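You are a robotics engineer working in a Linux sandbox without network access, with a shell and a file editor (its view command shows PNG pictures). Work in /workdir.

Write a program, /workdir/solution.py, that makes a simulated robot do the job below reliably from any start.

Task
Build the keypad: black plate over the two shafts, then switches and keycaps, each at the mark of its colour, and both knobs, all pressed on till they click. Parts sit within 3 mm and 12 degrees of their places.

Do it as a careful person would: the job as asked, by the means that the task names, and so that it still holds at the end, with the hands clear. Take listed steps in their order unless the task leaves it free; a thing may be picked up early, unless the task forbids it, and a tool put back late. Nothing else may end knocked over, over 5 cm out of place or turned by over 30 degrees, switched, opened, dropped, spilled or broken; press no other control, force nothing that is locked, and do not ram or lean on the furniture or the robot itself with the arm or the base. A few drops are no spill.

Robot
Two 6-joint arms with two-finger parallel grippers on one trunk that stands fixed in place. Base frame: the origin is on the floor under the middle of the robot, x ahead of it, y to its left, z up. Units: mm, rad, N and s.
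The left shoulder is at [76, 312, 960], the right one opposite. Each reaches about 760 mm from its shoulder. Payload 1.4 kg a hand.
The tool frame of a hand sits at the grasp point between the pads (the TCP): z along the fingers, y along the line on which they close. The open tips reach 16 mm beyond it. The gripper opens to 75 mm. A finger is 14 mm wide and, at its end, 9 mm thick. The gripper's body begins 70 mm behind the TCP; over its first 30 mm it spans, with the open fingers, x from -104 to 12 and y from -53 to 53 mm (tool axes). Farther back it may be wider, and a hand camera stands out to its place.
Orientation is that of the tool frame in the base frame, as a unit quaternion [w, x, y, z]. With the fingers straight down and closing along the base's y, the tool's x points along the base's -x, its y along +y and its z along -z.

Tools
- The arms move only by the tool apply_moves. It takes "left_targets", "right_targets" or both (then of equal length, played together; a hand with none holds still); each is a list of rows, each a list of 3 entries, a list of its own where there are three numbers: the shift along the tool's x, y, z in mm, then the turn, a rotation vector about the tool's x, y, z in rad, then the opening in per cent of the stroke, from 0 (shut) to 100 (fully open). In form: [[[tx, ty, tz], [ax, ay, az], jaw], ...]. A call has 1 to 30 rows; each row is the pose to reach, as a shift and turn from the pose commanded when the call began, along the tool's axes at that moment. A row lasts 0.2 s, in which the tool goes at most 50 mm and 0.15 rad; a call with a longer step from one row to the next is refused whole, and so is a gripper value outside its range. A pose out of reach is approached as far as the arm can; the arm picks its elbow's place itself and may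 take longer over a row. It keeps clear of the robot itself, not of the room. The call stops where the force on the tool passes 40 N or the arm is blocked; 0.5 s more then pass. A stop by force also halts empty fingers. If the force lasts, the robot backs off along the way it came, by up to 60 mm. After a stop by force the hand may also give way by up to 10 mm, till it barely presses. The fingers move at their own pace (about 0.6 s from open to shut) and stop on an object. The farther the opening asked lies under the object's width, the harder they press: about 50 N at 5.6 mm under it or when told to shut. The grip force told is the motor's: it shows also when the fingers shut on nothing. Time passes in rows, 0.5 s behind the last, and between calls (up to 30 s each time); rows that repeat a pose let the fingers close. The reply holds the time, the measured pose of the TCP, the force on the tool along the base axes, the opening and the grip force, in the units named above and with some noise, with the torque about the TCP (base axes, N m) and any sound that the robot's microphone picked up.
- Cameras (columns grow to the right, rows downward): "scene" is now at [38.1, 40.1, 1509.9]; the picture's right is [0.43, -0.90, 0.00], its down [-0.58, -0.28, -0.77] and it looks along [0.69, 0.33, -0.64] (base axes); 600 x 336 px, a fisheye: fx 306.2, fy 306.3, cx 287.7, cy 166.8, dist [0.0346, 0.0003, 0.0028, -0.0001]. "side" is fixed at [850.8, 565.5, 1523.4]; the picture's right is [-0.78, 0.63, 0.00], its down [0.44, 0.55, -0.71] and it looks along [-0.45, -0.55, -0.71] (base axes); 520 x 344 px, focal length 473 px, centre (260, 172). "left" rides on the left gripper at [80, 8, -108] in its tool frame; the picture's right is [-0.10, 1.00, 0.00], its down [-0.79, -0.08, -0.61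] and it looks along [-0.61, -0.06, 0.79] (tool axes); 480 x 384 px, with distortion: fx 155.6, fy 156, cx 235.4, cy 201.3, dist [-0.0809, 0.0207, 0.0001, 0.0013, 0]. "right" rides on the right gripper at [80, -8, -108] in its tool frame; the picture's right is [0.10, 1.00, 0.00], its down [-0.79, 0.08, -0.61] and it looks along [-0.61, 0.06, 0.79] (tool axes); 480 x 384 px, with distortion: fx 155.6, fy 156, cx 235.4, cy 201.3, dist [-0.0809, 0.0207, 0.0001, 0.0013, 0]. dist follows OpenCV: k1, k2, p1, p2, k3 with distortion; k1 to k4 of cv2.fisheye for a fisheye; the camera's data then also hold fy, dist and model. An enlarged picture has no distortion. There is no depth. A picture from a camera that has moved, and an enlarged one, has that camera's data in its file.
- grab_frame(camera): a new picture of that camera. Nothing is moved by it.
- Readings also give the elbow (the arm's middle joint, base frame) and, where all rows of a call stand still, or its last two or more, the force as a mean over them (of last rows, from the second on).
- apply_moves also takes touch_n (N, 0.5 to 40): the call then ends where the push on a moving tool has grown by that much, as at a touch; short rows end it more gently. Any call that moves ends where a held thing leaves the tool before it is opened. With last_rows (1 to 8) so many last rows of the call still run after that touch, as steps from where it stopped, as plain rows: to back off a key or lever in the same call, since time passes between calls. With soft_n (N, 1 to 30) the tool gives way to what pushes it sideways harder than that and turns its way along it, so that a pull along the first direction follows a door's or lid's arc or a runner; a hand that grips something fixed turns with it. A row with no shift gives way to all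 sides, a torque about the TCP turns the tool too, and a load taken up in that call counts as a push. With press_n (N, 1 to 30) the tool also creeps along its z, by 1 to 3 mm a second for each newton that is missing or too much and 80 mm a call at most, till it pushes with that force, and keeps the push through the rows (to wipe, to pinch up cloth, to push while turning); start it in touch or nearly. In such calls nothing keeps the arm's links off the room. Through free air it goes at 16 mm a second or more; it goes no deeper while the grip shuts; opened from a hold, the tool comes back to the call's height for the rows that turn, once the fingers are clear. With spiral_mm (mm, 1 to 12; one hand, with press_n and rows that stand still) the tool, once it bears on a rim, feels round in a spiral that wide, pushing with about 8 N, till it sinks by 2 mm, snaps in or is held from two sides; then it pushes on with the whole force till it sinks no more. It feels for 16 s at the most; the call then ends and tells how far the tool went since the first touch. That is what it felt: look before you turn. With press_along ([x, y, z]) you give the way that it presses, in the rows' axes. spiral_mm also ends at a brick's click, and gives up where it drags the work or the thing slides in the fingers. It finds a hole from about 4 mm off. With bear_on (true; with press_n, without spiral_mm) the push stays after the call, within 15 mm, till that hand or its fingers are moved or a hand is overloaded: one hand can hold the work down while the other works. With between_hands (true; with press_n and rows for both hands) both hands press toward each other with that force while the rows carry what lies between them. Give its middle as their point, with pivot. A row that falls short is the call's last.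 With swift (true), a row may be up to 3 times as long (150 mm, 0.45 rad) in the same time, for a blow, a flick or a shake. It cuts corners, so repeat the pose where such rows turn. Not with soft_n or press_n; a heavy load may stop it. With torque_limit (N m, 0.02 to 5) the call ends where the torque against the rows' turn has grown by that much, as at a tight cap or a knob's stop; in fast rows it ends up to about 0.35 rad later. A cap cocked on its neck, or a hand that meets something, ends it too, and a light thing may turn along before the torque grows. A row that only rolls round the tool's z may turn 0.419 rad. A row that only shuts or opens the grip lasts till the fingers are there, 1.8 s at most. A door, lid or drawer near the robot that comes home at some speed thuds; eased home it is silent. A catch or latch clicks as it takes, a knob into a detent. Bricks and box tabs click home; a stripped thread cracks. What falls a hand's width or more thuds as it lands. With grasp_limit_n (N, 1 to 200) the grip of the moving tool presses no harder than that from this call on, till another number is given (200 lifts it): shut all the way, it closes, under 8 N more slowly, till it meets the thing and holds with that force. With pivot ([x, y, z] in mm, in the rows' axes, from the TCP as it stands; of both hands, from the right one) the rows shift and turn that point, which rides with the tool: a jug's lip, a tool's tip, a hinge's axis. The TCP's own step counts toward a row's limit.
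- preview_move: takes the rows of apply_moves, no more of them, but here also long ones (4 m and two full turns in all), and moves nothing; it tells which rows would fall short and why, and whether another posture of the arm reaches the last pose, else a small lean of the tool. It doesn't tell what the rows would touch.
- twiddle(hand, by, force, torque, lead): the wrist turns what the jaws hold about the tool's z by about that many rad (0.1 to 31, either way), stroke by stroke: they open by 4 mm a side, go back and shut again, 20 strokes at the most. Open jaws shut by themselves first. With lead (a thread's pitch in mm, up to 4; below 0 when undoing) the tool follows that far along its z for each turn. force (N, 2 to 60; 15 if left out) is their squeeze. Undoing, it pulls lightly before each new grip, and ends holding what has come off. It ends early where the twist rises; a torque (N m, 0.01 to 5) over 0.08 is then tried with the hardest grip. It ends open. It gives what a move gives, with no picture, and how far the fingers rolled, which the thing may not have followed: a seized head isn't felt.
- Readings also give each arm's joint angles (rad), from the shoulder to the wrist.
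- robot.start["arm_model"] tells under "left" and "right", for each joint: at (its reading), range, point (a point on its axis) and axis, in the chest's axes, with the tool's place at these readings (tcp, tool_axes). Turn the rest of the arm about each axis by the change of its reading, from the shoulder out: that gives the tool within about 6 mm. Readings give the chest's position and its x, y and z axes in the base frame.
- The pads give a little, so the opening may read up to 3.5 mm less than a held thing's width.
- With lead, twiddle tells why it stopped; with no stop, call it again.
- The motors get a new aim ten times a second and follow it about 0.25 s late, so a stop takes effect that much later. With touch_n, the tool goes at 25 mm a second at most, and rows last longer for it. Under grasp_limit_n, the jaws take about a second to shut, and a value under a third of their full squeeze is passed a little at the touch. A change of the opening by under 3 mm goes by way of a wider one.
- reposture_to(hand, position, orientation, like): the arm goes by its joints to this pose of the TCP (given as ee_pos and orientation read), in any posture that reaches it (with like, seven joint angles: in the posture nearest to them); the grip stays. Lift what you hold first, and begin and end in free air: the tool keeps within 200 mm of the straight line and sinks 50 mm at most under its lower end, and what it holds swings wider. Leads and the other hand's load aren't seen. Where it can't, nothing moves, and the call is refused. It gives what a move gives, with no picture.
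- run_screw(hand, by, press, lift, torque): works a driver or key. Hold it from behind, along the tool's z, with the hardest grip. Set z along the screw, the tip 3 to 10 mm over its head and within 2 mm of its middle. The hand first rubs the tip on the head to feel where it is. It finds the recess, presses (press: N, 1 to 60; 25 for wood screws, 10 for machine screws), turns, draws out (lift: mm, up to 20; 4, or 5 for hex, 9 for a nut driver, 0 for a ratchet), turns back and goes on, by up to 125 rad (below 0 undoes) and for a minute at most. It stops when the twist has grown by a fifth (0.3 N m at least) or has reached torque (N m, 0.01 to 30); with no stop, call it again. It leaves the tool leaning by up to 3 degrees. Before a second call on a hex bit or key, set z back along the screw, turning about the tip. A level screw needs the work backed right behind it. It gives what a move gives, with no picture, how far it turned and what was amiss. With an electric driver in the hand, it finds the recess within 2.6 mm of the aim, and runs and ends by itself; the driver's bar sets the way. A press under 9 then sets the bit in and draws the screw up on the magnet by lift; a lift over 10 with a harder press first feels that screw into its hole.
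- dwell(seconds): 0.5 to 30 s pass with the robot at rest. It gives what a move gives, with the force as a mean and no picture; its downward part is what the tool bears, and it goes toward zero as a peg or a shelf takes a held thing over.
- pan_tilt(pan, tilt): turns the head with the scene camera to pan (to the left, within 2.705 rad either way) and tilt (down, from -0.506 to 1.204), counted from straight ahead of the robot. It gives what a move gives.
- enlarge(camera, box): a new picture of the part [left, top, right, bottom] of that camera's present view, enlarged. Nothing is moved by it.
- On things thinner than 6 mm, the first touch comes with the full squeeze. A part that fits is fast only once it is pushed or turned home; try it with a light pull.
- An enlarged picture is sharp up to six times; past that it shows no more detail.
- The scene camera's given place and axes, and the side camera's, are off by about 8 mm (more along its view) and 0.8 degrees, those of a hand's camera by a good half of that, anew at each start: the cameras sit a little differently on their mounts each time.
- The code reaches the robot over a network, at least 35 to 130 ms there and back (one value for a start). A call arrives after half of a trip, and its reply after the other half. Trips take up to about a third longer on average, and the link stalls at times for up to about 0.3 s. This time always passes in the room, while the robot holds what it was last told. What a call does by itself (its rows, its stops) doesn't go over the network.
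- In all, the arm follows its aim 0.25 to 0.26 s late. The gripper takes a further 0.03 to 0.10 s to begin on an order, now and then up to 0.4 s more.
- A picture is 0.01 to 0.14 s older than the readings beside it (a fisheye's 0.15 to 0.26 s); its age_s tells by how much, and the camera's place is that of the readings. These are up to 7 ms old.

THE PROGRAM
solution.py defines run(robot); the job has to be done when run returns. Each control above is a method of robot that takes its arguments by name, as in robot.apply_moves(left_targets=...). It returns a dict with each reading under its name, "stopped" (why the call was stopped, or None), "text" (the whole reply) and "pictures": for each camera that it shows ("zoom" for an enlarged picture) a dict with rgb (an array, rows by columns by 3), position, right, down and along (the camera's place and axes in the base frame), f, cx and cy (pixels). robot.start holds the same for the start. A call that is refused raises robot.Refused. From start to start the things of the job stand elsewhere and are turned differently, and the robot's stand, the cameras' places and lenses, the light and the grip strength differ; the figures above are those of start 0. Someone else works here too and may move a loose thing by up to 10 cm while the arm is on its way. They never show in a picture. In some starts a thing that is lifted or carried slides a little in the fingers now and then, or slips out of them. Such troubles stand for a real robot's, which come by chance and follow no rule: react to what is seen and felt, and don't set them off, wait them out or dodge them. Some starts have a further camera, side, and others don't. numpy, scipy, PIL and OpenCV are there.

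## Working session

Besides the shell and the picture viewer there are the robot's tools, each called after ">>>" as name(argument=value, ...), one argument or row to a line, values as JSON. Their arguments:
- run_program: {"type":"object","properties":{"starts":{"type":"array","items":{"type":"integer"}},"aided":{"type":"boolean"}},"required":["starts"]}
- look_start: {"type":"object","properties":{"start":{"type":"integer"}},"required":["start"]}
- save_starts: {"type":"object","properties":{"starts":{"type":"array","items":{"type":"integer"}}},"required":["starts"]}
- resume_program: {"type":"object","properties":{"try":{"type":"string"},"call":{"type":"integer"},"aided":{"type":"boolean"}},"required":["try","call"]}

Start 0 reads:
clock: 0.0
left_ee_pos: [246.1, 481.7, 980.3]
left_orientation: [-0.001, 0.0, 1.0, 0.008]
left_wrist_force: [-0.3, 0.2, -0.3]
left_wrist_torque: [0.01, 0.0, 0.02]
left_grip_width: 75.2
left_finger_force: 0.0
left_joint angles: [-0.661, 0.072, 0.0, 1.751, 1.311, 1.583, -0.66]
left_elbow: [91.0, 326.1, 1221.3]
right_ee_pos: [254.3, -99.9, 1009.9]
right_orientation: [0.001, -0.002, 1.0, 0.001]
right_wrist_force: [-0.1, -0.6, 0.1]
right_wrist_torque: [0.0, -0.01, 0.01]
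right_grip_width: 75.1
right_finger_force: 0.0
right_joint angles: [0.698, 0.154, 0.0, 1.541, 1.445, 1.571, 0.695]
right_elbow: [104.5, -258.3, 1224.1]
chest position: [-0.0, 0.0, 960.0]
chest axes: [[1.0, -0.0002, 0.0], [0.0002, 1.0, 0.0], [0.0, 0.0, 1.0]]
head pan, tilt: [0.445, 0.695]
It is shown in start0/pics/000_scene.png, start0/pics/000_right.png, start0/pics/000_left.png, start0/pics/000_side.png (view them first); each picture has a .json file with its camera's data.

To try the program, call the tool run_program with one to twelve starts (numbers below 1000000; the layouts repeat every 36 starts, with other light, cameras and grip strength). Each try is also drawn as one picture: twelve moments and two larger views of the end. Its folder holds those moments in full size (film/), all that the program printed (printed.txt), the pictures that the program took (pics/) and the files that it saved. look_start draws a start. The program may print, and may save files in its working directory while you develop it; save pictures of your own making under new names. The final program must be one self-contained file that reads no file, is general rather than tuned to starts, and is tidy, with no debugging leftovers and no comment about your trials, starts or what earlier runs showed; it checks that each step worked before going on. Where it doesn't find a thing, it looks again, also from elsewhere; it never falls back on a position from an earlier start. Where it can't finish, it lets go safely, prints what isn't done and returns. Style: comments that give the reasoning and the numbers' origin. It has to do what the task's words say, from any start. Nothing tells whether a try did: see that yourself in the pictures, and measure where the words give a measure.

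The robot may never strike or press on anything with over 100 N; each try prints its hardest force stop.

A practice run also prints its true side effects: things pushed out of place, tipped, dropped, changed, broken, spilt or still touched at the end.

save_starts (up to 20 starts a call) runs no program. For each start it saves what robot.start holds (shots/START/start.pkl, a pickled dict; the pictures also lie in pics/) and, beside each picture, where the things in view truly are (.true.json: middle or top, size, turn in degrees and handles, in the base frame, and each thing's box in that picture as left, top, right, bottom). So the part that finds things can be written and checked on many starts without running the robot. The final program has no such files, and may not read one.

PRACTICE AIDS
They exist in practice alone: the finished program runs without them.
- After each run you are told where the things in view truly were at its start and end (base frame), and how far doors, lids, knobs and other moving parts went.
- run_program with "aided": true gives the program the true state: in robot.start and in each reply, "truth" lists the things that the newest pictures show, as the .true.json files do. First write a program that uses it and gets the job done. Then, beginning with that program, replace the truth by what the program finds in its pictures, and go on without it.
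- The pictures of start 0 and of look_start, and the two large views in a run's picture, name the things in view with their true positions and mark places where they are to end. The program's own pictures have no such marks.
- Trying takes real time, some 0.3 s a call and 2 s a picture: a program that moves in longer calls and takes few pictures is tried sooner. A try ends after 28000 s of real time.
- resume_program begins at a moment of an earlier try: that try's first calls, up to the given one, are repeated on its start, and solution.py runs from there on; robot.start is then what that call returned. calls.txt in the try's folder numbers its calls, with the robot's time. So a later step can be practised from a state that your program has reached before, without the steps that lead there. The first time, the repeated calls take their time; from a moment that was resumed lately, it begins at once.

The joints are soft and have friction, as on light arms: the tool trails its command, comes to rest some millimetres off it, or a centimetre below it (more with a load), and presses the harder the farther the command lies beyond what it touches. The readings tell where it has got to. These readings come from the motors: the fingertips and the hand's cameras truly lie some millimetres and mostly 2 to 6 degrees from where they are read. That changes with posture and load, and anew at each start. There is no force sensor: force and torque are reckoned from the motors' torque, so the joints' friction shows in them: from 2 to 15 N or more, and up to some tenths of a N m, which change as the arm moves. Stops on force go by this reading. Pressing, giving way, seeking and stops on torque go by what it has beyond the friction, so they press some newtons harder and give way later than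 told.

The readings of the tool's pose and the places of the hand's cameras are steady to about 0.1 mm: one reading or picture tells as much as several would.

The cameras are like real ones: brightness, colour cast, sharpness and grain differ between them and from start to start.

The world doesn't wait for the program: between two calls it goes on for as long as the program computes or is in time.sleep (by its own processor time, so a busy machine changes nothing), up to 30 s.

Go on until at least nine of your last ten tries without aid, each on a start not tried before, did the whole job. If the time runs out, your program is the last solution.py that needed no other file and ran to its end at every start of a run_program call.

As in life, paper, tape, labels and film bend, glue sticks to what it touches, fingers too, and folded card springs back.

```bash
cd /workdir; ls -laR . | head -50; for f in start0/pics/*.json; do echo $f; cat $f; echo; done; nproc; free -g; python3 -c "import cv2, scipy, numpy; print(cv2.__version__, scipy.__version__, numpy.__version__)"
```

```text
.:
total 16
drwxr-xr-x  4 agent agent 4096 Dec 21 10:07 .
drwxr-xr-x 22 root  root  4096 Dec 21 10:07 ..
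drwxr-xr-x  2 agent agent 4096 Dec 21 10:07 pics
drwxr-xr-x  3 agent agent 4096 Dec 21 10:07 start0

./pics:
total 8
drwxr-xr-x 2 agent agent 4096 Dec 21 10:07 .
drwxr-xr-x 4 agent agent 4096 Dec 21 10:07 ..

./start0:
total 12
drwxr-xr-x 3 agent agent 4096 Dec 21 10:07 .
drwxr-xr-x 4 agent agent 4096 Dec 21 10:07 ..
drwxr-xr-x 2 agent agent 4096 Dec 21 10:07 pics

./start0/pics:
total 1088
drwxr-xr-x 2 agent agent   4096 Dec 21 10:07 .
drwxr-xr-x 3 agent agent   4096 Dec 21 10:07 ..
-rw-r--r-- 1 agent agent    273 Jan  1  1970 000_left.json
-rw-r--r-- 1 agent agent 247066 Jan  1  1970 000_left.png
-rw-r--r-- 1 agent agent    273 Jan  1  1970 000_right.json
-rw-r--r-- 1 agent agent 231063 Jan  1  1970 000_right.png
-rw-r--r-- 1 agent agent    267 Jan  1  1970 000_scene.json
-rw-r--r-- 1 agent agent 279353 Jan  1  1970 000_scene.png
-rw-r--r-- 1 agent agent    194 Jan  1  1970 000_side.json
-rw-r--r-- 1 agent agent 320635 Jan  1  1970 000_side.png
start0/pics/000_left.json
{"position": [166.2, 488.3, 1088.6], "right": [0.097, 0.9952, 0.0125], "down": [0.7879, -0.0844, 0.6099], "along": [0.608, -0.0493, -0.7923], "f": 155.6, "cx": 235.4, "cy": 201.3, "fy": 156.0, "dist": [-0.0809, 0.0207, 0.0001, 0.0013, 0], "model": "radial", "age_s": 0.046}
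start0/pics/000_right.json
{"position": [174.2, -108.3, 1117.9], "right": [-0.1016, 0.9948, -0.0021], "down": [0.7859, 0.0816, 0.613], "along": [0.6101, 0.0606, -0.79], "f": 155.6, "cx": 235.4, "cy": 201.3, "fy": 156.0, "dist": [-0.0809, 0.0207, 0.0001, 0.0013, 0], "model": "radial", "age_s": 0.038}
start0/pics/000_scene.json
{"position": [38.1, 40.1, 1509.9], "right": [0.43, -0.9028, 0.0], "down": [-0.578, -0.2753, -0.7682], "along": [0.6935, 0.3303, -0.6402], "f": 306.2, "cx": 287.7, "cy": 166.8, "fy": 306.3, "dist": [0.0346, 0.0003, 0.0028, -0.0001], "model": "fisheye", "age_s": 0.187}
start0/pics/000_side.json
{"position": [850.8, 565.5, 1523.4], "right": [-0.777, 0.6295, 0.0], "down": [0.4439, 0.5479, -0.709], "along": [-0.4464, -0.5509, -0.7052], "f": 472.6, "cx": 260.0, "cy": 172.0, "age_s": 0.088}
2
               total        used        free      shared  buff/cache   available
Mem:               3           0           3           0           0           3
Swap:              0           0           0
4.12.0 1.16.1 2.3.5
```

View /workdir/start0/pics/000_scene.png

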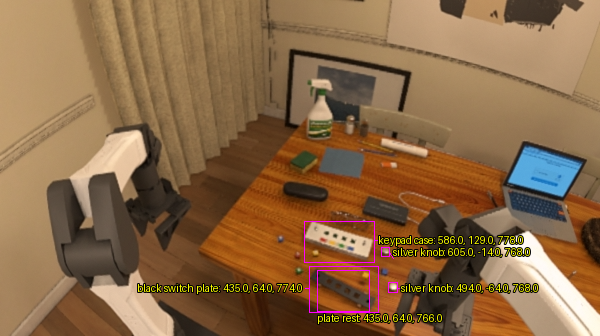

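View /workdir/start0/pics/000_right.png

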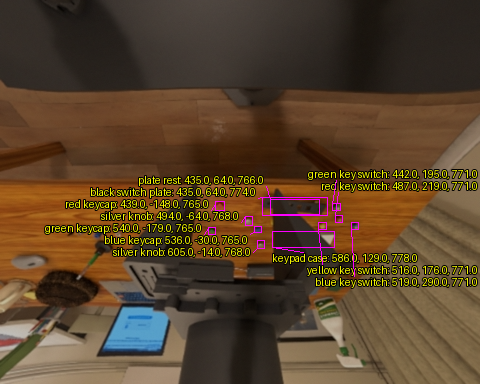

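View /workdir/start0/pics/000_left.png

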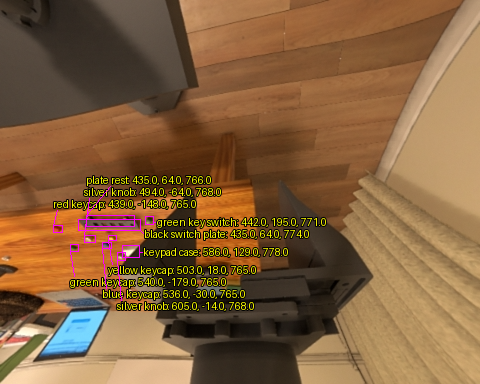

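View /workdir/start0/pics/000_side.png

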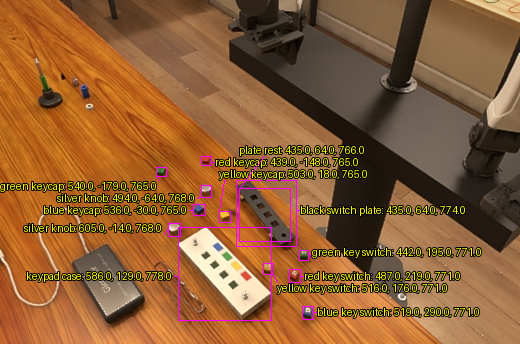

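>>> save_starts(
  starts=[0,1,2,3,4,5,6,7,8,9,10,11,12,13,14,15,16,17,18,19],
)

```text
shots/0: start.pkl, pics/000_scene.true.json, pics/000_right.true.json, pics/000_left.true.json, pics/000_side.true.json
shots/1: start.pkl, pics/000_scene.true.json, pics/000_right.true.json, pics/000_left.true.json, pics/000_side.true.json
shots/2: start.pkl, pics/000_scene.true.json, pics/000_right.true.json, pics/000_left.true.json, pics/000_side.true.json
shots/3: start.pkl, pics/000_scene.true.json, pics/000_right.true.json, pics/000_left.true.json, pics/000_side.true.json
shots/4: start.pkl, pics/000_scene.true.json, pics/000_right.true.json, pics/000_left.true.json, pics/000_side.true.json
shots/5: start.pkl, pics/000_scene.true.json, pics/000_right.true.json, pics/000_left.true.json, pics/000_side.true.json
shots/6: start.pkl, pics/000_scene.true.json, pics/000_right.true.json, pics/000_left.true.json, pics/000_side.true.json
shots/7: start.pkl, pics/000_scene.true.json, pics/000_right.true.json, pics/000_left.true.json, pics/000_side.true.json
shots/8: start.pkl, pics/000_scene.true.json, pics/000_right.true.json, pics/000_left.true.json, pics/000_side.true.json
shots/9: start.pkl, pics/000_scene.true.json, pics/000_right.true.json, pics/000_left.true.json, pics/000_side.true.json
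shots/10: start.pkl, pics/000_scene.true.json, pics/000_right.true.json, pics/000_left.true.json, pics/000_side.true.json
shots/11: start.pkl, pics/000_scene.true.json, pics/000_right.true.json, pics/000_left.true.json, pics/000_side.true.json
shots/12: start.pkl, pics/000_scene.true.json, pics/000_right.true.json, pics/000_left.true.json, pics/000_side.true.json
shots/13: start.pkl, pics/000_scene.true.json, pics/000_right.true.json, pics/000_left.true.json, pics/000_side.true.json
shots/14: start.pkl, pics/000_scene.true.json, pics/000_right.true.json, pics/000_left.true.json, pics/000_side.true.json
shots/15: start.pkl, pics/000_scene.true.json, pics/000_right.true.json, pics/000_left.true.json, pics/000_side.true.json
shots/16: start.pkl, pics/000_scene.true.json, pics/000_right.true.json, pics/000_left.true.json, pics/000_side.true.json
shots/17: start.pkl, pics/000_scene.true.json, pics/000_right.true.json, pics/000_left.true.json, pics/000_side.true.json
shots/18: start.pkl, pics/000_scene.true.json, pics/000_right.true.json, pics/000_left.true.json, pics/000_side.true.json
shots/19: start.pkl, pics/000_scene.true.json, pics/000_right.true.json, pics/000_left.true.json, pics/000_side.true.json
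```

>>> look_start(
  start=1,
)

```text
clock: 0.0
left_ee_pos: [314.6, 110.0, 982.0]
left_orientation: [0.0, 0.002, 1.0, -0.004]
left_wrist_force: [1.1, 0.7, -0.1]
left_wrist_torque: [-0.01, -0.02, 0.03]
left_grip_width: 74.8
left_finger_force: 0.1
left_joint angles: [0.564, 0.311, 0.0, 1.457, 1.368, 1.564, 0.56]
left_elbow: [145.1, 244.1, 1212.5]
right_ee_pos: [299.2, -142.7, 1020.6]
right_orientation: [-0.006, -0.002, 1.0, -0.003]
right_wrist_force: [-1.3, -0.7, 0.6]
right_wrist_torque: [-0.02, -0.01, 0.0]
right_grip_width: 74.9
right_finger_force: 0.0
right_joint angles: [0.506, 0.225, 0.0, 1.415, 1.515, 1.569, 0.503]
right_elbow: [128.6, -262.6, 1216.8]
chest position: [0.1, 0.0, 960.0]
chest axes: [[1.0, 0.0, 0.0], [0.0, 1.0, 0.0], [0.0, 0.0, 1.0]]
head pan, tilt: [-0.38, 1.162]
pictures: runs/002_start1/pics/000_scene.png, runs/002_start1/pics/000_right.png, runs/002_start1/pics/000_left.png, runs/002_start1/pics/000_side.png
```

```bash
cd /workdir; ls shots/0 shots/0/pics; cat shots/0/pics/000_side.true.json; echo; python3 -c "
import pickle
d=pickle.load(open('shots/0/start.pkl','rb'))
for k,v in d.items():
    if k=='pictures':
        for c,p in v.items(): print(c,{a:(b.shape if hasattr(b,'shape') else b) for a,b in p.items()})
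    else: print(k,repr(v))
"
```

```text
shots/0:
pics
start.pkl

shots/0/pics:
000_left.json
000_left.png
000_left.true.json
000_right.json
000_right.png
000_right.true.json
000_scene.json
000_scene.png
000_scene.true.json
000_side.json
000_side.png
000_side.true.json
{"time_s": 0.0, "things": [{"name": "keypad case", "centre": [586.0, 129.0, 778.0], "size": [196.0, 66.0, 36.0], "yaw": -88.0, "tilt": 0, "foot_top_z": [760.0, 796.0], "box": [178, 227, 271, 320]}, {"name": "black switch plate", "centre": [435.0, 64.0, 774.0], "size": [184.0, 36.0, 4.0], "yaw": -98.0, "tilt": 0, "foot_top_z": [772.0, 776.0], "box": [236, 180, 296, 246]}, {"name": "red key switch", "centre": [487.0, 219.0, 771.0], "size": [16.0, 16.0, 21.0], "yaw": 105.0, "tilt": 0, "foot_top_z": [760.0, 781.0], "box": [289, 269, 300, 282]}, {"name": "yellow key switch", "centre": [516.0, 176.0, 771.0], "size": [16.0, 16.0, 21.0], "yaw": -143.0, "tilt": 0, "foot_top_z": [760.0, 781.0], "box": [263, 263, 273, 274]}, {"name": "green key switch", "centre": [442.0, 195.0, 771.0], "size": [16.0, 16.0, 21.0], "yaw": -37.0, "tilt": 0, "foot_top_z": [760.0, 781.0], "box": [299, 250, 308, 260]}, {"name": "blue key switch", "centre": [519.0, 290.0, 771.0], "size": [16.0, 16.0, 21.0], "yaw": 125.0, "tilt": 0, "foot_top_z": [760.0, 781.0], "box": [302, 306, 313, 319]}, {"name": "red keycap", "centre": [439.0, -148.0, 765.0], "size": [18.0, 18.0, 11.0], "yaw": 131.0, "tilt": 0, "foot_top_z": [760.0, 771.0], "box": [201, 156, 211, 165]}, {"name": "yellow keycap", "centre": [503.0, 18.0, 765.0], "size": [18.0, 18.0, 11.0], "yaw": 168.0, "tilt": 0, "foot_top_z": [760.0, 771.0], "box": [219, 211, 230, 222]}, {"name": "green keycap", "centre": [540.0, -179.0, 765.0], "size": [18.0, 18.0, 11.0], "yaw": -52.0, "tilt": 0, "foot_top_z":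 [760.0, 771.0], "box": [156, 167, 166, 176]}, {"name": "blue keycap", "centre": [536.0, -30.0, 765.0], "size": [18.0, 18.0, 11.0], "yaw": -82.0, "tilt": 0, "foot_top_z": [760.0, 771.0], "box": [193, 204, 205, 215]}, {"name": "silver knob", "centre": [605.0, -14.0, 768.0], "size": [22.0, 22.0, 16.0], "yaw": -108.0, "tilt": 0, "foot_top_z": [760.0, 776.0], "box": [168, 223, 180, 236]}, {"name": "silver knob", "centre": [494.0, -64.0, 768.0], "size": [22.0, 22.0, 16.0], "yaw": -87.0, "tilt": 0, "foot_top_z": [760.0, 776.0], "box": [201, 185, 211, 197]}, {"name": "plate rest", "centre": [435.0, 64.0, 766.0], "size": [130.0, 48.0, 12.0], "yaw": -98.0, "tilt": 0, "foot_top_z": [760.0, 772.0], "box": [239, 188, 290, 241]}]}
stopped None
text 'clock: 0.0\nleft_ee_pos: [246.1, 481.7, 980.3]\nleft_orientation: [-0.001, 0.0, 1.0, 0.008]\nleft_wrist_force: [-0.3, 0.2, -0.3]\nleft_wrist_torque: [0.01, 0.0, 0.02]\nleft_grip_width: 75.2\nleft_finger_force: 0.0\nleft_joint angles: [-0.661, 0.072, 0.0, 1.751, 1.311, 1.583, -0.66]\nleft_elbow: [91.0, 326.1, 1221.3]\nright_ee_pos: [254.3, -99.9, 1009.9]\nright_orientation: [0.001, -0.002, 1.0, 0.001]\nright_wrist_force: [-0.1, -0.6, 0.1]\nright_wrist_torque: [0.0, -0.01, 0.01]\nright_grip_width: 75.1\nright_finger_force: 0.0\nright_joint angles: [0.698, 0.154, 0.0, 1.541, 1.445, 1.571, 0.695]\nright_elbow: [104.5, -258.3, 1224.1]\nchest position: [-0.0, 0.0, 960.0]\nchest axes: [[1.0, -0.0002, 0.0], [0.0002, 1.0, 0.0], [0.0, 0.0, 1.0]]\nhead pan, tilt: [0.445, 0.695]'
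clock 0.0
left_ee_pos [246.1, 481.7, 980.3]
left_orientation [-0.001, 0.0, 1.0, 0.008]
left_wrist_force [-0.3, 0.2, -0.3]
left_wrist_torque [0.01, 0.0, 0.02]
left_grip_width 75.2
left_finger_force 0.0
left_joint angles [-0.661, 0.072, 0.0, 1.751, 1.311, 1.583, -0.66]
left_elbow [91.0, 326.1, 1221.3]
right_ee_pos [254.3, -99.9, 1009.9]
right_orientation [0.001, -0.002, 1.0, 0.001]
right_wrist_force [-0.1, -0.6, 0.1]
right_wrist_torque [0.0, -0.01, 0.01]
right_grip_width 75.1
right_finger_force 0.0
right_joint angles [0.698, 0.154, 0.0, 1.541, 1.445, 1.571, 0.695]
right_elbow [104.5, -258.3, 1224.1]
chest position [-0.0, 0.0, 960.0]
chest axes [[1.0, -0.0002, 0.0], [0.0002, 1.0, 0.0], [0.0, 0.0, 1.0]]
head pan, tilt [0.445, 0.695]
scene {'position': (3,), 'right': (3,), 'down': (3,), 'along': (3,), 'f': 306.2, 'cx': 287.7, 'cy': 166.8, 'fy': 306.3, 'dist': (4,), 'model': 'fisheye', 'age_s': 0.187, 'rgb': (336, 600, 3)}
right {'position': (3,), 'right': (3,), 'down': (3,), 'along': (3,), 'f': 155.6, 'cx': 235.4, 'cy': 201.3, 'fy': 156.0, 'dist': (5,), 'model': 'radial', 'age_s': 0.038, 'rgb': (384, 480, 3)}
left {'position': (3,), 'right': (3,), 'down': (3,), 'along': (3,), 'f': 155.6, 'cx': 235.4, 'cy': 201.3, 'fy': 156.0, 'dist': (5,), 'model': 'radial', 'age_s': 0.046, 'rgb': (384, 480, 3)}
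side {'position': (3,), 'right': (3,), 'down': (3,), 'along': (3,), 'f': 472.6, 'cx': 260.0, 'cy': 172.0, 'age_s': 0.088, 'rgb': (344, 520, 3)}
arm_model {'left': {'at': [-0.66148, 0.07121, 0.0, 1.75074, 1.31074, 1.58371, -0.66061], 'range': [[-2.58309, 3.01942], [-1.53589, 2.05949], [0.0, 0.0], [0.03491, 3.05433], [-1.53589, 1.53589], [0.03491, 3.10669], [-2.05949, 2.05949]], 'point': [[60.0, 300.0, -40.9], [75.8, 312.3, 0.0], [75.8, 312.3, 0.0], [90.6, 323.8, 263.3], [289.7, 478.8, 260.5], [321.3, 503.4, 186.9], [290.1, 479.7, 151.2]], 'axis': [[0.0, 0.0, -1.0], [-0.6143, 0.7891, 0.0], [0.0, 0.0, 0.0], [-0.6143, 0.7891, 0.0], [-0.6143, 0.7891, 0.0], [0.789, 0.6143, 0.0087], [0.0011, -0.0156, 0.9999]], 'slides': [False, False, False, False, False, False, False], 'tcp': [246.0, 481.7, 20.3], 'tool_axes': [[-1.0, -0.001, 0.001], [-0.001, 0.9999, 0.0156], [-0.0011, 0.0156, -0.9999]]}, 'right': {'at': [0.699, 0.15289, 0.0, 1.54165, 1.44496, 1.57132, 0.69447], 'range': [[-2.58309, 3.01942], [-1.53589, 2.05949], [0.0, 0.0], [0.03491, 3.05433], [-1.53589, 1.53589], [0.03491, 3.10669], [-2.05949, 2.05949]], 'point': [[60.0, -300.0, -40.9], [75.3, -287.1, 0.0], [75.3, -287.1, 0.0], [106.1, -261.3, 260.9], [297.8, -100.0, 290.2], [328.2, -74.5, 216.3], [298.0, -99.9, 180.9]], 'axis': [[0.0, 0.0, 1.0], [-0.6434, 0.7655, 0.0], [0.0, 0.0, 0.0], [-0.6434, 0.7655, 0.0], [-0.6434, 0.7655, 0.0], [-0.7655, -0.6434, -0.0022], [0.002, 0.001, -1.0]], 'slides': [False, False, False, False, False, False, False], 'tcp': [254.3, -100.0, 49.9], 'tool_axes': [[-1.0, -0.0046, -0.002], [-0.0046, 1.0, 0.001], [0.002, 0.001, -1.0]]}}
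```

View /workdir/runs/002_start1/pics/000_scene.png

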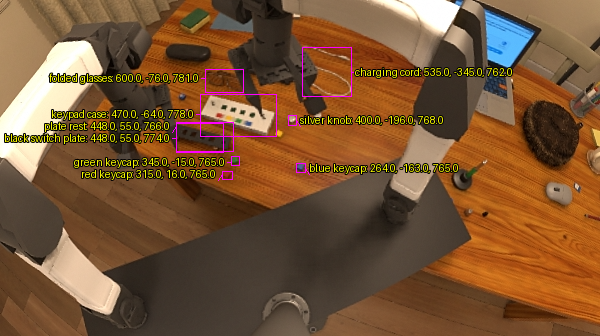

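View /workdir/runs/002_start1/pics/000_side.png

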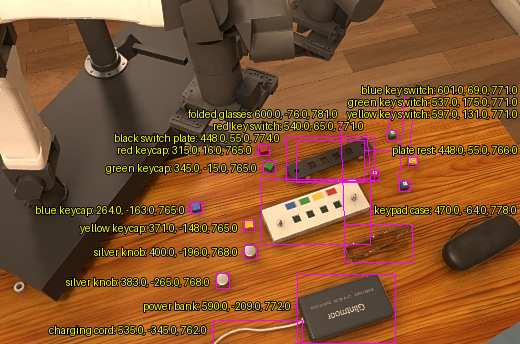

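>>> save_starts(
  starts=[20,21,22,23,24,25,26,27,28,29,30,31,32,33,34,35],
)

```text
shots/20: start.pkl, pics/000_scene.true.json, pics/000_right.true.json, pics/000_left.true.json, pics/000_side.true.json
shots/21: start.pkl, pics/000_scene.true.json, pics/000_right.true.json, pics/000_left.true.json, pics/000_side.true.json
shots/22: start.pkl, pics/000_scene.true.json, pics/000_right.true.json, pics/000_left.true.json, pics/000_side.true.json
shots/23: start.pkl, pics/000_scene.true.json, pics/000_right.true.json, pics/000_left.true.json, pics/000_side.true.json
shots/24: start.pkl, pics/000_scene.true.json, pics/000_right.true.json, pics/000_left.true.json, pics/000_side.true.json
shots/25: start.pkl, pics/000_scene.true.json, pics/000_right.true.json, pics/000_left.true.json, pics/000_side.true.json
shots/26: start.pkl, pics/000_scene.true.json, pics/000_right.true.json, pics/000_left.true.json, pics/000_side.true.json
shots/27: start.pkl, pics/000_scene.true.json, pics/000_right.true.json, pics/000_left.true.json, pics/000_side.true.json
shots/28: start.pkl, pics/000_scene.true.json, pics/000_right.true.json, pics/000_left.true.json, pics/000_side.true.json
shots/29: start.pkl, pics/000_scene.true.json, pics/000_right.true.json, pics/000_left.true.json, pics/000_side.true.json
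shots/30: start.pkl, pics/000_scene.true.json, pics/000_right.true.json, pics/000_left.true.json, pics/000_side.true.json
shots/31: start.pkl, pics/000_scene.true.json, pics/000_right.true.json, pics/000_left.true.json, pics/000_side.true.json
shots/32: start.pkl, pics/000_scene.true.json, pics/000_right.true.json, pics/000_left.true.json, pics/000_side.true.json
shots/33: start.pkl, pics/000_scene.true.json, pics/000_right.true.json, pics/000_left.true.json, pics/000_side.true.json
shots/34: start.pkl, pics/000_scene.true.json, pics/000_right.true.json, pics/000_left.true.json, pics/000_side.true.json
shots/35: start.pkl, pics/000_scene.true.json, pics/000_right.true.json, pics/000_left.true.json, pics/000_side.true.json
```

```bash
cd /workdir; mkdir -p dev; cat > dev/tab.py <<'E'
import json,glob,pickle,numpy as np
for s in range(36):
    T={}
    for f in glob.glob(f'shots/{s}/pics/*.true.json'):
        for t in json.load(open(f))['things']:
            T[(t['name'],tuple(t['centre']))]=t
    try: d=pickle.load(open(f'shots/{s}/start.pkl','rb'))
    except: continue
    print(s,list(d['pictures']),d['left_ee_pos'],d['right_ee_pos'],d['head pan, tilt'])
    out=[]
    for (n,c),t in sorted(T.items()):
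        if any(k in n for k in('key','knob','plate')):
            out.append(f"{n.replace('key switch','sw').replace('keycap','cap').replace('silver ','').replace('keypad ','').replace('black switch ','')}({c[0]:.0f},{c[1]:.0f}"+(f",{c[2]:.0f};{t['yaw']:.0f})" if 'case' in n or 'plate' in n else ')'))
    print('   ',' '.join(out))
E
python3 dev/tab.py
```

```text
0 ['scene', 'right', 'left', 'side'] [246.1, 481.7, 980.3] [254.3, -99.9, 1009.9] [0.445, 0.695]
    plate(435,64,774;-98) blue sw(519,290) blue cap(536,-30) green sw(442,195) green cap(540,-179) case(586,129,778;-88) plate rest(435,64,766;-98) red sw(487,219) red cap(439,-148) knob(494,-64) knob(605,-14) yellow sw(516,176) yellow cap(503,18)
1 ['scene', 'right', 'left', 'side'] [314.6, 110.0, 982.0] [299.2, -142.7, 1020.6] [-0.38, 1.162]
    plate(448,55,774;-129) blue sw(601,69) blue cap(264,-163) green sw(537,175) green cap(345,-15) case(470,-64,778;-131) plate rest(448,55,766;-129) red sw(540,65) red cap(315,16) knob(383,-265) knob(400,-196) yellow sw(597,131) yellow cap(371,-148)
2 ['scene', 'right', 'left', 'side'] [269.1, 390.1, 1013.3] [273.3, -1.3, 981.8] [1.061, 0.997]
    plate(188,405,774;-89) blue sw(203,610) blue cap(246,151) green sw(188,548) green cap(295,150) case(310,396,778;103) plate rest(188,405,766;-89) red sw(326,528) red cap(222,279) knob(358,229) knob(449,182) yellow sw(259,577) yellow cap(392,305)
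3 ['scene', 'right', 'left', 'side'] [310.6, 125.1, 980.7] [317.5, -103.8, 980.7] [-0.332, 1.201]
    plate(291,51,774;-85) blue sw(285,204) blue cap(555,-138) green sw(319,275) green cap(374,-137) case(427,67,778;-87) plate rest(291,51,766;-85) red sw(344,142) red cap(322,-87) knob(409,-199) knob(492,-80) yellow sw(445,199) yellow cap(352,43)
4 ['scene', 'right', 'left', 'side'] [305.9, 134.2, 980.5] [315.4, -109.9, 980.8] [-0.447, 1.096]
    plate(297,69,774;-83) blue sw(349,250) blue cap(519,-189) green sw(303,224) green cap(345,-166) case(434,49,778;-96) plate rest(297,69,766;-83) red sw(376,185) red cap(271,-53) knob(394,-151) knob(506,-89) yellow sw(399,253) yellow cap(374,-86)
5 ['scene', 'right', 'left', 'side'] [316.2, 109.1, 980.9] [298.4, -147.4, 980.6] [-0.569, 0.75]
    plate(378,35,774;-127) blue sw(527,165) blue cap(370,-148) green sw(446,138) green cap(267,-181) case(496,-26,778;-134) plate rest(378,35,766;-127) red sw(513,118) red cap(303,-112) knob(397,-110) knob(419,-241) yellow sw(585,118) yellow cap(359,-79)
6 ['scene', 'right', 'left', 'side'] [304.2, 138.3, 981.0] [294.8, -157.5, 981.4] [-0.01, 1.201]
    plate(393,59,774;-107) blue sw(366,232) blue cap(367,-228) green sw(403,194) green cap(532,-101) case(510,69,778;-82) plate rest(393,59,766;-107) red sw(566,200) red cap(373,-124) knob(622,-122) knob(639,-181) yellow sw(455,225) yellow cap(363,-79)
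7 ['scene', 'right', 'left', 'side'] [316.8, 106.8, 980.8] [299.3, -146.0, 980.6] [-0.045, 0.808]
    plate(410,50,774;-90) blue sw(408,267) blue cap(559,-206) green sw(356,154) green cap(436,-204) case(490,48,778;-86) plate rest(410,50,766;-90) red sw(418,195) red cap(385,-98) knob(555,-104) knob(669,-138) yellow sw(450,243) yellow cap(362,-48)
8 ['scene', 'right', 'left', 'side'] [284.2, 431.1, 979.9] [295.8, -154.0, 981.9] [-0.586, 1.201]
    plate(400,-11,774;-142) blue sw(459,145) blue cap(307,-233) green sw(593,138) green cap(210,-125) case(453,-76,778;-137) plate rest(400,-11,766;-142) red sw(519,45) red cap(272,-111) knob(360,-200) knob(451,-208) yellow sw(542,193) yellow cap(314,-104)
9 ['scene', 'right', 'left', 'side'] [286.4, 425.5, 979.2] [355.0, -255.5, 980.7] [0.051, 1.201]
    plate(295,26,774;-139) blue sw(518,132) blue cap(196,-196) green sw(497,162) green cap(216,-241) case(394,-66,778;-141) red sw(551,84) red cap(209,-70) knob(305,-291) knob(401,-203) yellow sw(495,106) yellow cap(291,-215)
10 ['scene', 'right', 'left', 'side'] [263.0, 70.8, 975.3] [286.8, -170.5, 1020.0] [-0.531, 0.702]
    plate(415,9,774;-133) blue sw(528,160) blue cap(299,-213) green sw(586,93) green cap(307,-268) case(502,-76,778;42) plate rest(415,9,766;-133) red sw(617,5) red cap(329,-78) knob(431,-233) knob(441,-287) yellow sw(682,38) yellow cap(364,-193)
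11 ['scene', 'right', 'left', 'side'] [296.1, 408.8, 978.3] [349.1, -231.7, 981.0] [0.175, 1.159]
    plate(355,-67,774;-146) blue sw(530,130) blue cap(388,-241) green sw(586,57) green cap(194,-242) case(503,-99,778;-141) plate rest(355,-67,766;-146) red sw(589,1) red cap(252,-137) knob(352,-181) knob(439,-316) yellow sw(477,40) yellow cap(456,-271)
12 ['scene', 'right', 'left', 'side'] [284.2, 431.0, 979.7] [317.8, -233.9, 980.5] [0.438, 1.061]
    plate(399,23,774;-129) blue sw(497,202) blue cap(437,-227) green sw(386,98) green cap(205,-97) case(485,-55,778;-144) plate rest(399,23,766;-129) red sw(641,-2) red cap(315,-100) knob(225,-186) knob(297,-143) yellow sw(545,99) yellow cap(367,-159)
13 ['scene', 'right', 'left', 'side'] [234.6, 317.7, 979.4] [272.2, 13.2, 980.7] [0.532, 0.988]
    plate(219,406,774;-87) blue sw(209,537) blue cap(342,201) green sw(156,441) green cap(196,243) case(335,414,778;-82) plate rest(219,406,766;-87) red sw(222,575) red cap(287,159) knob(245,113) knob(384,260) yellow sw(198,628) yellow cap(284,233)
14 ['scene', 'right', 'left', 'side'] [275.4, 443.4, 1006.7] [301.6, -142.2, 980.7] [-0.403, 0.759]
    plate(483,11,774;-116) blue sw(590,198) blue cap(292,-127) green sw(561,127) green cap(349,-216) case(542,-72,778;-134) plate rest(483,11,766;-116) red sw(602,117) red cap(321,-60) knob(278,-180) knob(420,-210) yellow sw(704,115) yellow cap(407,-126)
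15 ['scene', 'right', 'left', 'side'] [306.0, 300.8, 979.0] [253.8, -359.8, 980.0] [-0.124, 0.958]
    plate(366,-105,774;-143) blue sw(510,97) blue cap(239,-406) green sw(363,6) green cap(230,-180) case(429,-182,778;-137) plate rest(366,-105,766;-143) red sw(511,-69) red cap(269,-259) knob(323,-274) knob(368,-406) yellow sw(453,-19) yellow cap(272,-102)
16 ['scene', 'right', 'left', 'side'] [298.8, 396.9, 977.1] [308.5, -245.9, 1004.7] [-0.328, 1.168]
    plate(375,-2,774;-136) blue sw(511,14) blue cap(321,-341) green sw(561,40) green cap(311,-256) case(496,-114,778;-133) plate rest(375,-2,766;-136) red sw(476,-15) red cap(338,-119) knob(386,-244) knob(474,-242) yellow sw(634,-4) yellow cap(365,-172)
17 ['scene', 'right', 'left', 'side'] [314.9, 114.6, 980.6] [282.4, -177.2, 1018.9] [0.208, 0.745]
    plate(336,-26,774;-83) blue sw(334,109) blue cap(465,-151) green sw(505,169) green cap(455,-196) case(473,0,778;-90) plate rest(336,-26,766;-83) red sw(390,77) red cap(374,-153) knob(515,-210) knob(536,-161) yellow sw(540,163) yellow cap(404,-105)
18 ['scene', 'right', 'left', 'side'] [298.5, 399.5, 978.1] [313.2, -239.2, 980.8] [-0.759, 1.201]
    plate(421,-91,774;-136) blue sw(545,65) blue cap(302,-150) green sw(451,18) green cap(303,-317) case(491,-125,778;-135) plate rest(421,-91,766;-136) red sw(639,-37) red cap(356,-268) knob(337,-439) knob(478,-315) yellow sw(496,47) yellow cap(399,-302)
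19 ['scene', 'right', 'left', 'side'] [284.0, 432.1, 1012.0] [320.5, -230.3, 1006.0] [-0.305, 0.653]
    plate(449,36,774;-129) blue sw(572,124) blue cap(434,-218) green sw(539,160) green cap(389,-105) case(534,-37,778;-129) plate rest(449,36,766;-129) red sw(610,101) red cap(371,-158) knob(347,-209) knob(515,-200) yellow sw(720,73) yellow cap(414,-143)
20 ['scene', 'right', 'left', 'side'] [294.2, 159.3, 980.8] [316.9, -105.3, 980.6] [-0.239, 0.789]
    plate(373,53,774;-95) blue sw(499,216) blue cap(402,-167) green sw(411,205) green cap(372,-119) case(523,50,778;-90) plate rest(373,53,766;-95) red sw(597,187) red cap(453,53) knob(530,-88) knob(585,-169) yellow sw(452,256) yellow cap(447,-48)
21 ['scene', 'right', 'left', 'side'] [297.9, 151.5, 980.7] [297.3, -149.8, 980.7] [-0.365, 1.201]
    plate(373,119,774;-128) blue sw(450,228) blue cap(260,-229) green sw(538,188) green cap(276,-148) case(473,10,778;-137) plate rest(373,119,766;-128) red sw(473,124) red cap(232,-13) knob(342,-225) knob(393,-149) yellow sw(485,183) yellow cap(317,-71)
22 ['scene', 'right', 'left', 'side'] [261.6, 459.3, 1022.4] [261.7, -465.8, 981.1] [-0.248, 1.201]
    plate(398,64,774;-113) blue sw(520,245) blue cap(442,-202) green sw(420,196) green cap(483,-148) case(519,65,778;-99) red sw(479,222) red cap(370,-135) knob(530,-200) knob(593,-89) yellow sw(562,192) yellow cap(386,-56)
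23 ['scene', 'right', 'left', 'side'] [306.6, 130.3, 981.6] [309.8, -121.3, 981.6] [0.052, 1.086]
    plate(431,64,774;-137) blue sw(545,105) blue cap(300,-129) green sw(447,153) green cap(255,-84) case(485,-12,778;43) plate rest(431,64,766;-137) red sw(554,-36) red cap(282,-26) knob(378,-202) knob(481,-120) yellow sw(707,74) yellow cap(397,-113)
24 ['scene', 'right', 'left', 'side'] [306.5, 134.1, 980.8] [300.6, -141.3, 980.1] [-0.438, 1.201]
    plate(438,18,774;-99) blue sw(486,143) blue cap(480,-260) green sw(430,156) green cap(525,-155) case(576,38,778;-86) plate rest(438,18,766;-99) red sw(501,101) red cap(407,-116) knob(613,-105) knob(662,-114) yellow sw(492,221) yellow cap(485,-104)
25 ['scene', 'right', 'left', 'side'] [296.1, 149.7, 981.4] [312.4, -116.8, 981.7] [-0.295, 0.852]
    plate(407,93,774;-93) blue sw(468,243) blue cap(601,-184) green sw(351,86) green cap(442,-160) case(527,52,778;-79) plate rest(407,93,766;-93) red sw(565,256) red cap(375,-101) knob(593,-104) knob(645,-40) yellow sw(475,193) yellow cap(416,-38)
26 ['scene', 'right', 'left', 'side'] [285.3, 425.2, 978.9] [324.3, -224.5, 980.7] [-0.017, 0.707]
    plate(420,7,774;-132) blue sw(587,61) blue cap(441,-224) green sw(538,75) green cap(253,-171) case(515,-64,778;-138) plate rest(420,7,766;-132) red sw(661,38) red cap(356,-166) knob(379,-215) knob(489,-188) yellow sw(635,97) yellow cap(378,-111)
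27 ['scene', 'right', 'left', 'side'] [248.1, 480.1, 979.2] [314.3, -107.2, 980.8] [0.07, 1.201]
    plate(387,119,774;-79) blue sw(448,242) blue cap(417,-162) green sw(468,175) green cap(440,-98) case(541,63,778;-86) plate rest(387,119,766;-79) red sw(577,215) red cap(370,-17) knob(562,-146) knob(573,-89) yellow sw(497,256) yellow cap(458,-27)
28 ['scene', 'right', 'left', 'side'] [292.3, 419.1, 1016.2] [313.1, -239.6, 1019.1] [0.314, 1.201]
    plate(339,-101,774;-144) blue sw(540,107) blue cap(421,-255) green sw(416,27) green cap(264,-312) case(504,-97,778;-120) plate rest(339,-101,766;-144) red sw(500,60) red cap(277,-57) knob(332,-323) knob(383,-164) yellow sw(644,19) yellow cap(374,-275)
29 ['scene', 'right', 'left', 'side'] [312.5, 362.9, 978.5] [235.7, -314.8, 980.0] [-0.038, 0.805]
    plate(419,-35,774;-129) blue sw(395,24) blue cap(240,-335) green sw(503,88) green cap(203,-229) case(434,-152,778;-140) plate rest(419,-35,766;-129) red sw(572,-120) red cap(274,-305) knob(186,-368) knob(294,-140) yellow sw(540,41) yellow cap(425,-263)
30 ['scene', 'right', 'left', 'side'] [293.4, 410.1, 979.0] [325.9, -221.8, 980.6] [0.075, 1.119]
    plate(375,1,774;-136) blue sw(583,85) blue cap(311,-156) green sw(485,74) green cap(197,-127) case(419,-71,778;-134) plate rest(375,1,766;-136) red sw(595,11) red cap(303,-211) knob(372,-208) knob(375,-275) yellow sw(649,0) yellow cap(441,-204)
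31 ['scene', 'right', 'left', 'side'] [290.3, 420.0, 978.5] [316.7, -234.3, 980.7] [0.281, 0.953]
    plate(427,-46,774;-138) blue sw(489,85) blue cap(316,-328) green sw(604,58) green cap(296,-143) case(508,-118,778;-137) plate rest(427,-46,766;-138) red sw(628,5) red cap(392,8) knob(335,-266) knob(500,-260) yellow sw(641,74) yellow cap(377,-209)
32 ['scene', 'right', 'left', 'side'] [295.4, 413.3, 1015.3] [327.6, -221.9, 981.7] [0.002, 1.141]
    plate(400,15,774;-136) blue sw(605,140) blue cap(343,-315) green sw(626,48) green cap(408,-175) case(515,-63,778;36) plate rest(400,15,766;-136) red sw(594,95) red cap(302,-137) knob(326,-252) knob(346,-192) yellow sw(533,59) yellow cap(357,-103)
33 ['scene', 'right', 'left', 'side'] [257.5, 89.8, 1005.5] [233.4, -492.1, 1016.6] [-0.017, 0.714]
    plate(339,-37,774;-92) blue sw(315,87) blue cap(356,-300) green sw(415,125) green cap(314,-169) case(446,-8,778;-92) plate rest(339,-37,766;-92) red sw(514,151) red cap(322,-224) knob(444,-230) knob(538,-153) yellow sw(492,199) yellow cap(412,-180)
34 ['scene', 'right', 'left', 'side'] [284.0, 420.9, 980.7] [272.6, 17.1, 979.9] [0.883, 0.878]
    plate(221,381,774;-89) blue sw(213,574) blue cap(226,125) green sw(306,592) green cap(341,221) case(382,433,778;-82) plate rest(221,381,766;-89) red sw(378,597) red cap(293,245) knob(372,267) knob(458,131) yellow sw(289,495) yellow cap(418,241)
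35 ['scene', 'right', 'left', 'side'] [301.8, 348.0, 1013.1] [311.3, -366.4, 979.5] [0.197, 1.201]
    plate(249,192,774;-89) blue sw(212,364) blue cap(416,-30) green sw(324,340) green cap(304,36) case(374,209,778;-86) plate rest(249,192,766;-89) red sw(385,367) red cap(211,0) knob(467,105) knob(495,0) yellow sw(316,374) yellow cap(438,33)
```

```bash
cd /workdir; cat > dev/mont.py <<'E'
import pickle,numpy as np,cv2,sys
def mont(ims,n):
    while len(ims)%n: ims.append(np.zeros_like(ims[0]))
    return np.vstack([np.hstack(ims[i:i+n]) for i in range(0,len(ims),n)])
if __name__=='__main__':
  for cam in ('side','scene'):
    ims=[]
    for s in [2,3,5,7,9,10,13,15,23]:
        d=pickle.load(open(f'shots/{s}/start.pkl','rb'))
        ims.append(d['pictures'][cam]['rgb'][...,::-1])
    cv2.imwrite(f'dev/m_{cam}.png',mont(ims,3))
E
python3 dev/mont.py
```

```text
(no output)
```

View /workdir/dev/m_side.png

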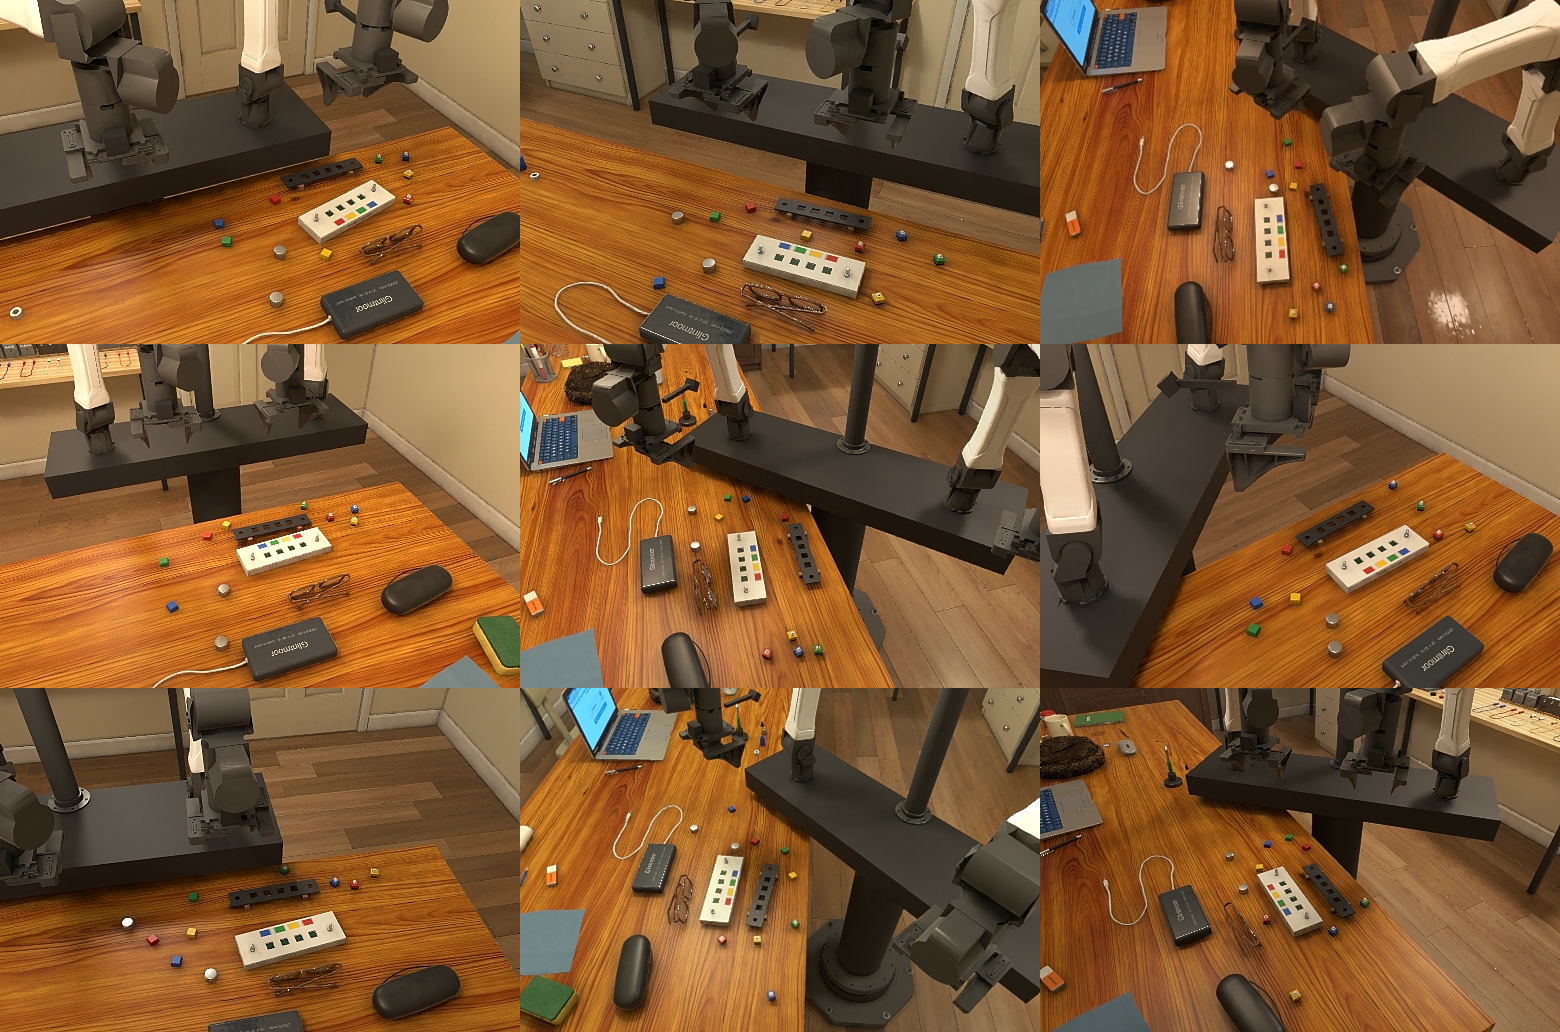

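View /workdir/dev/m_scene.png

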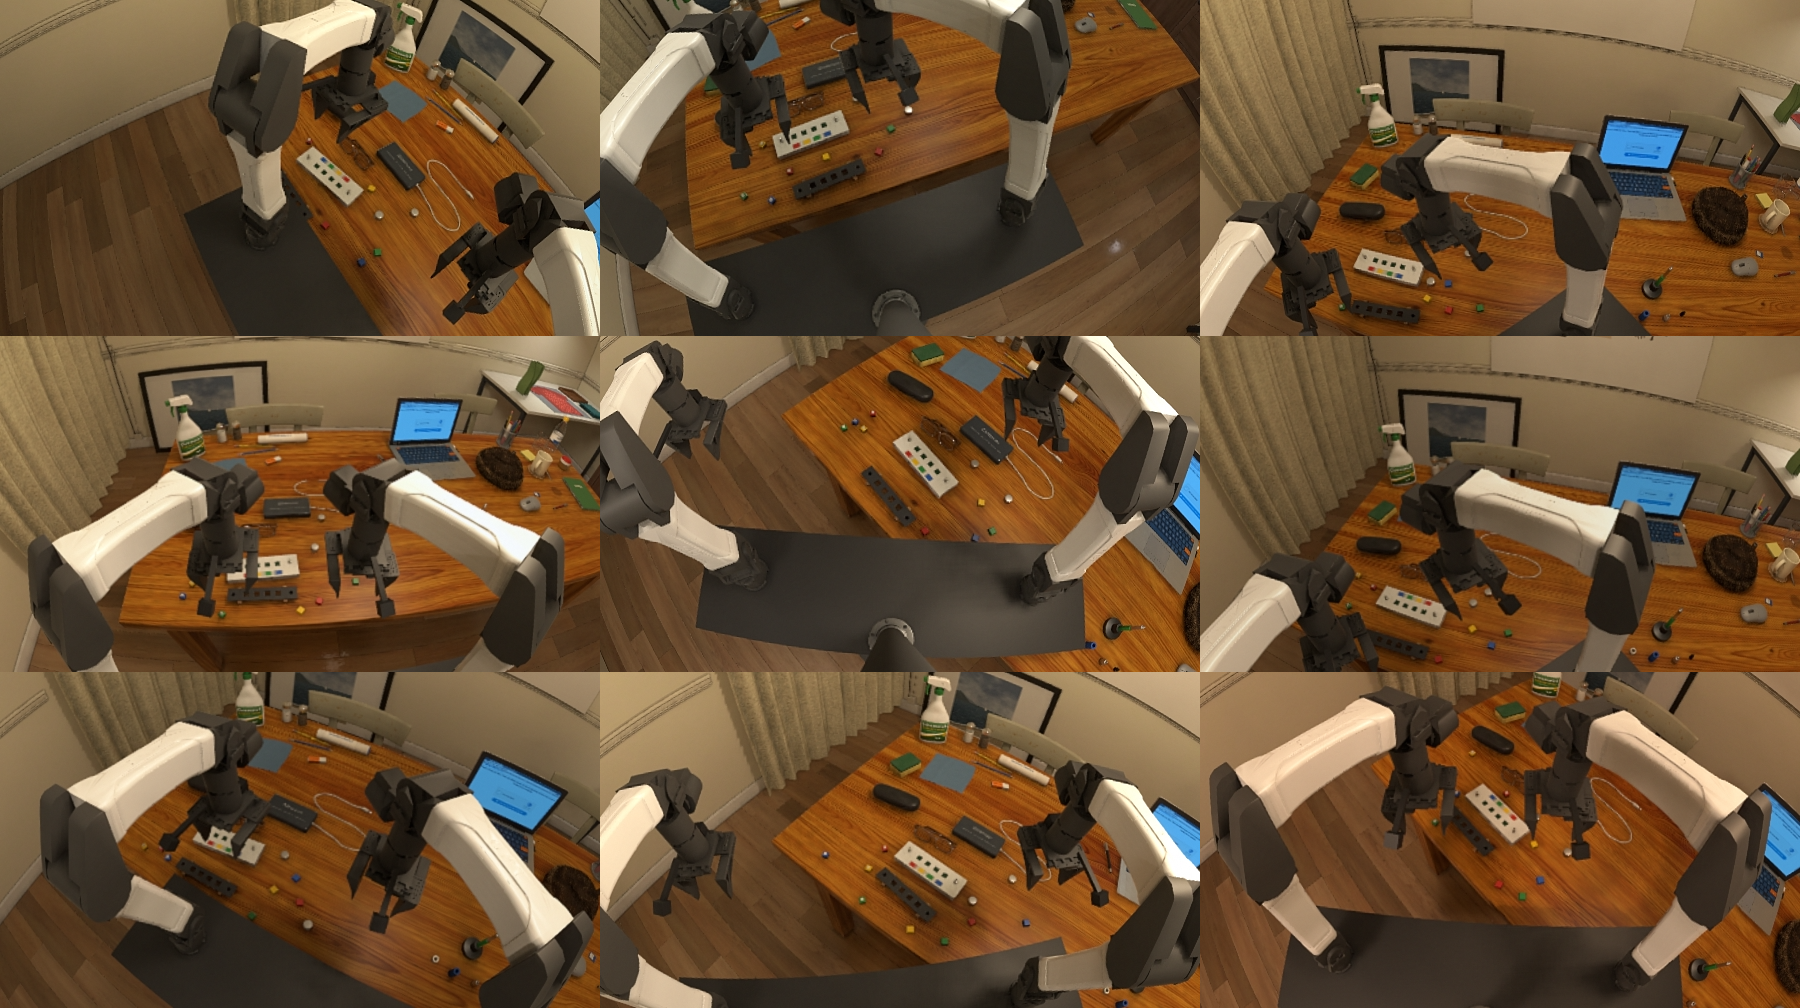

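```bash
cd /workdir; cat > solution.py <<'E'
import numpy as np, cv2, time, pickle
from scipy.spatial.transform import Rotation as Rot
def qR(q): return Rot.from_quat([q[1],q[2],q[3],q[0]]).as_matrix()
def down(yaw):
    return Rot.from_euler('z',yaw).as_matrix()@np.diag([-1.,1,-1])
def run(robot):
    s=robot.start
    print(s.keys())
    T={t['name']:t for t in s['truth']}
    print(s['truth'])
    cmd={h:[np.array(s[h+'_ee_pos']),qR(s[h+'_orientation'])] for h in('left','right')}
    def go(h,p,R,jaw=100,**k):
        p0,R0=cmd[h]
        d=R0.T@(np.array(p,float)-p0); a=Rot.from_matrix(R0.T@R).as_rotvec()
        n=int(max(1,np.ceil(np.linalg.norm(d)/40),np.ceil(np.linalg.norm(a)/.13)))
        rows=[[list(d*i/n),list(a*i/n),jaw] for i in range(1,n+1)]
        t=time.time()
        r=robot.apply_moves(**{h+'_targets':rows},**k)
        cmd[h]=[np.array(p,float),R]
        print('GO',h,p,time.time()-t,list(r.keys()),list(r['pictures'].keys()));print(r['text'])
        return r
    c=np.array(T['keypad case']['centre'])
    go('right',[300,-400,1000],down(0))
    def zoom(cam,box):
        t=time.time()
        r=robot.enlarge(camera=cam,box=box)
        print('ZOOM',time.time()-t,r['text'],{k:{a:(b.shape if a=='rgb' else b) for a,b in v.items()} for k,v in r['pictures'].items()})
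    zoom('side',[170,215,280,325])
    zoom('side',[220,170,320,270])
    zoom('side',[280,245,340,325])
    zoom('side',[150,150,240,240])
    go('left',c+[0,0,120],down(0))
    zoom('left',[160,120,320,260])
    go('left',c+[0,0,60],down(0))
    zoom('left',[160,120,320,260])
    go('left',c+[0,0,60],down(0),jaw=22)
    r=robot.grab_frame(camera='left');print(r['text'])
    zoom('left',[190,160,290,240])
    r=robot.dwell(seconds=1);print(r['text'])
    r=robot.pan_tilt(pan=0.2,tilt=1.0);print(r['text'],list(r['pictures']))
    print(robot.preview_move(left_targets=[[[0,0,-100],[0,0,0],50],[[-500,0,-100],[0,0,0],50]]))
E
```

```text
(no output)
```

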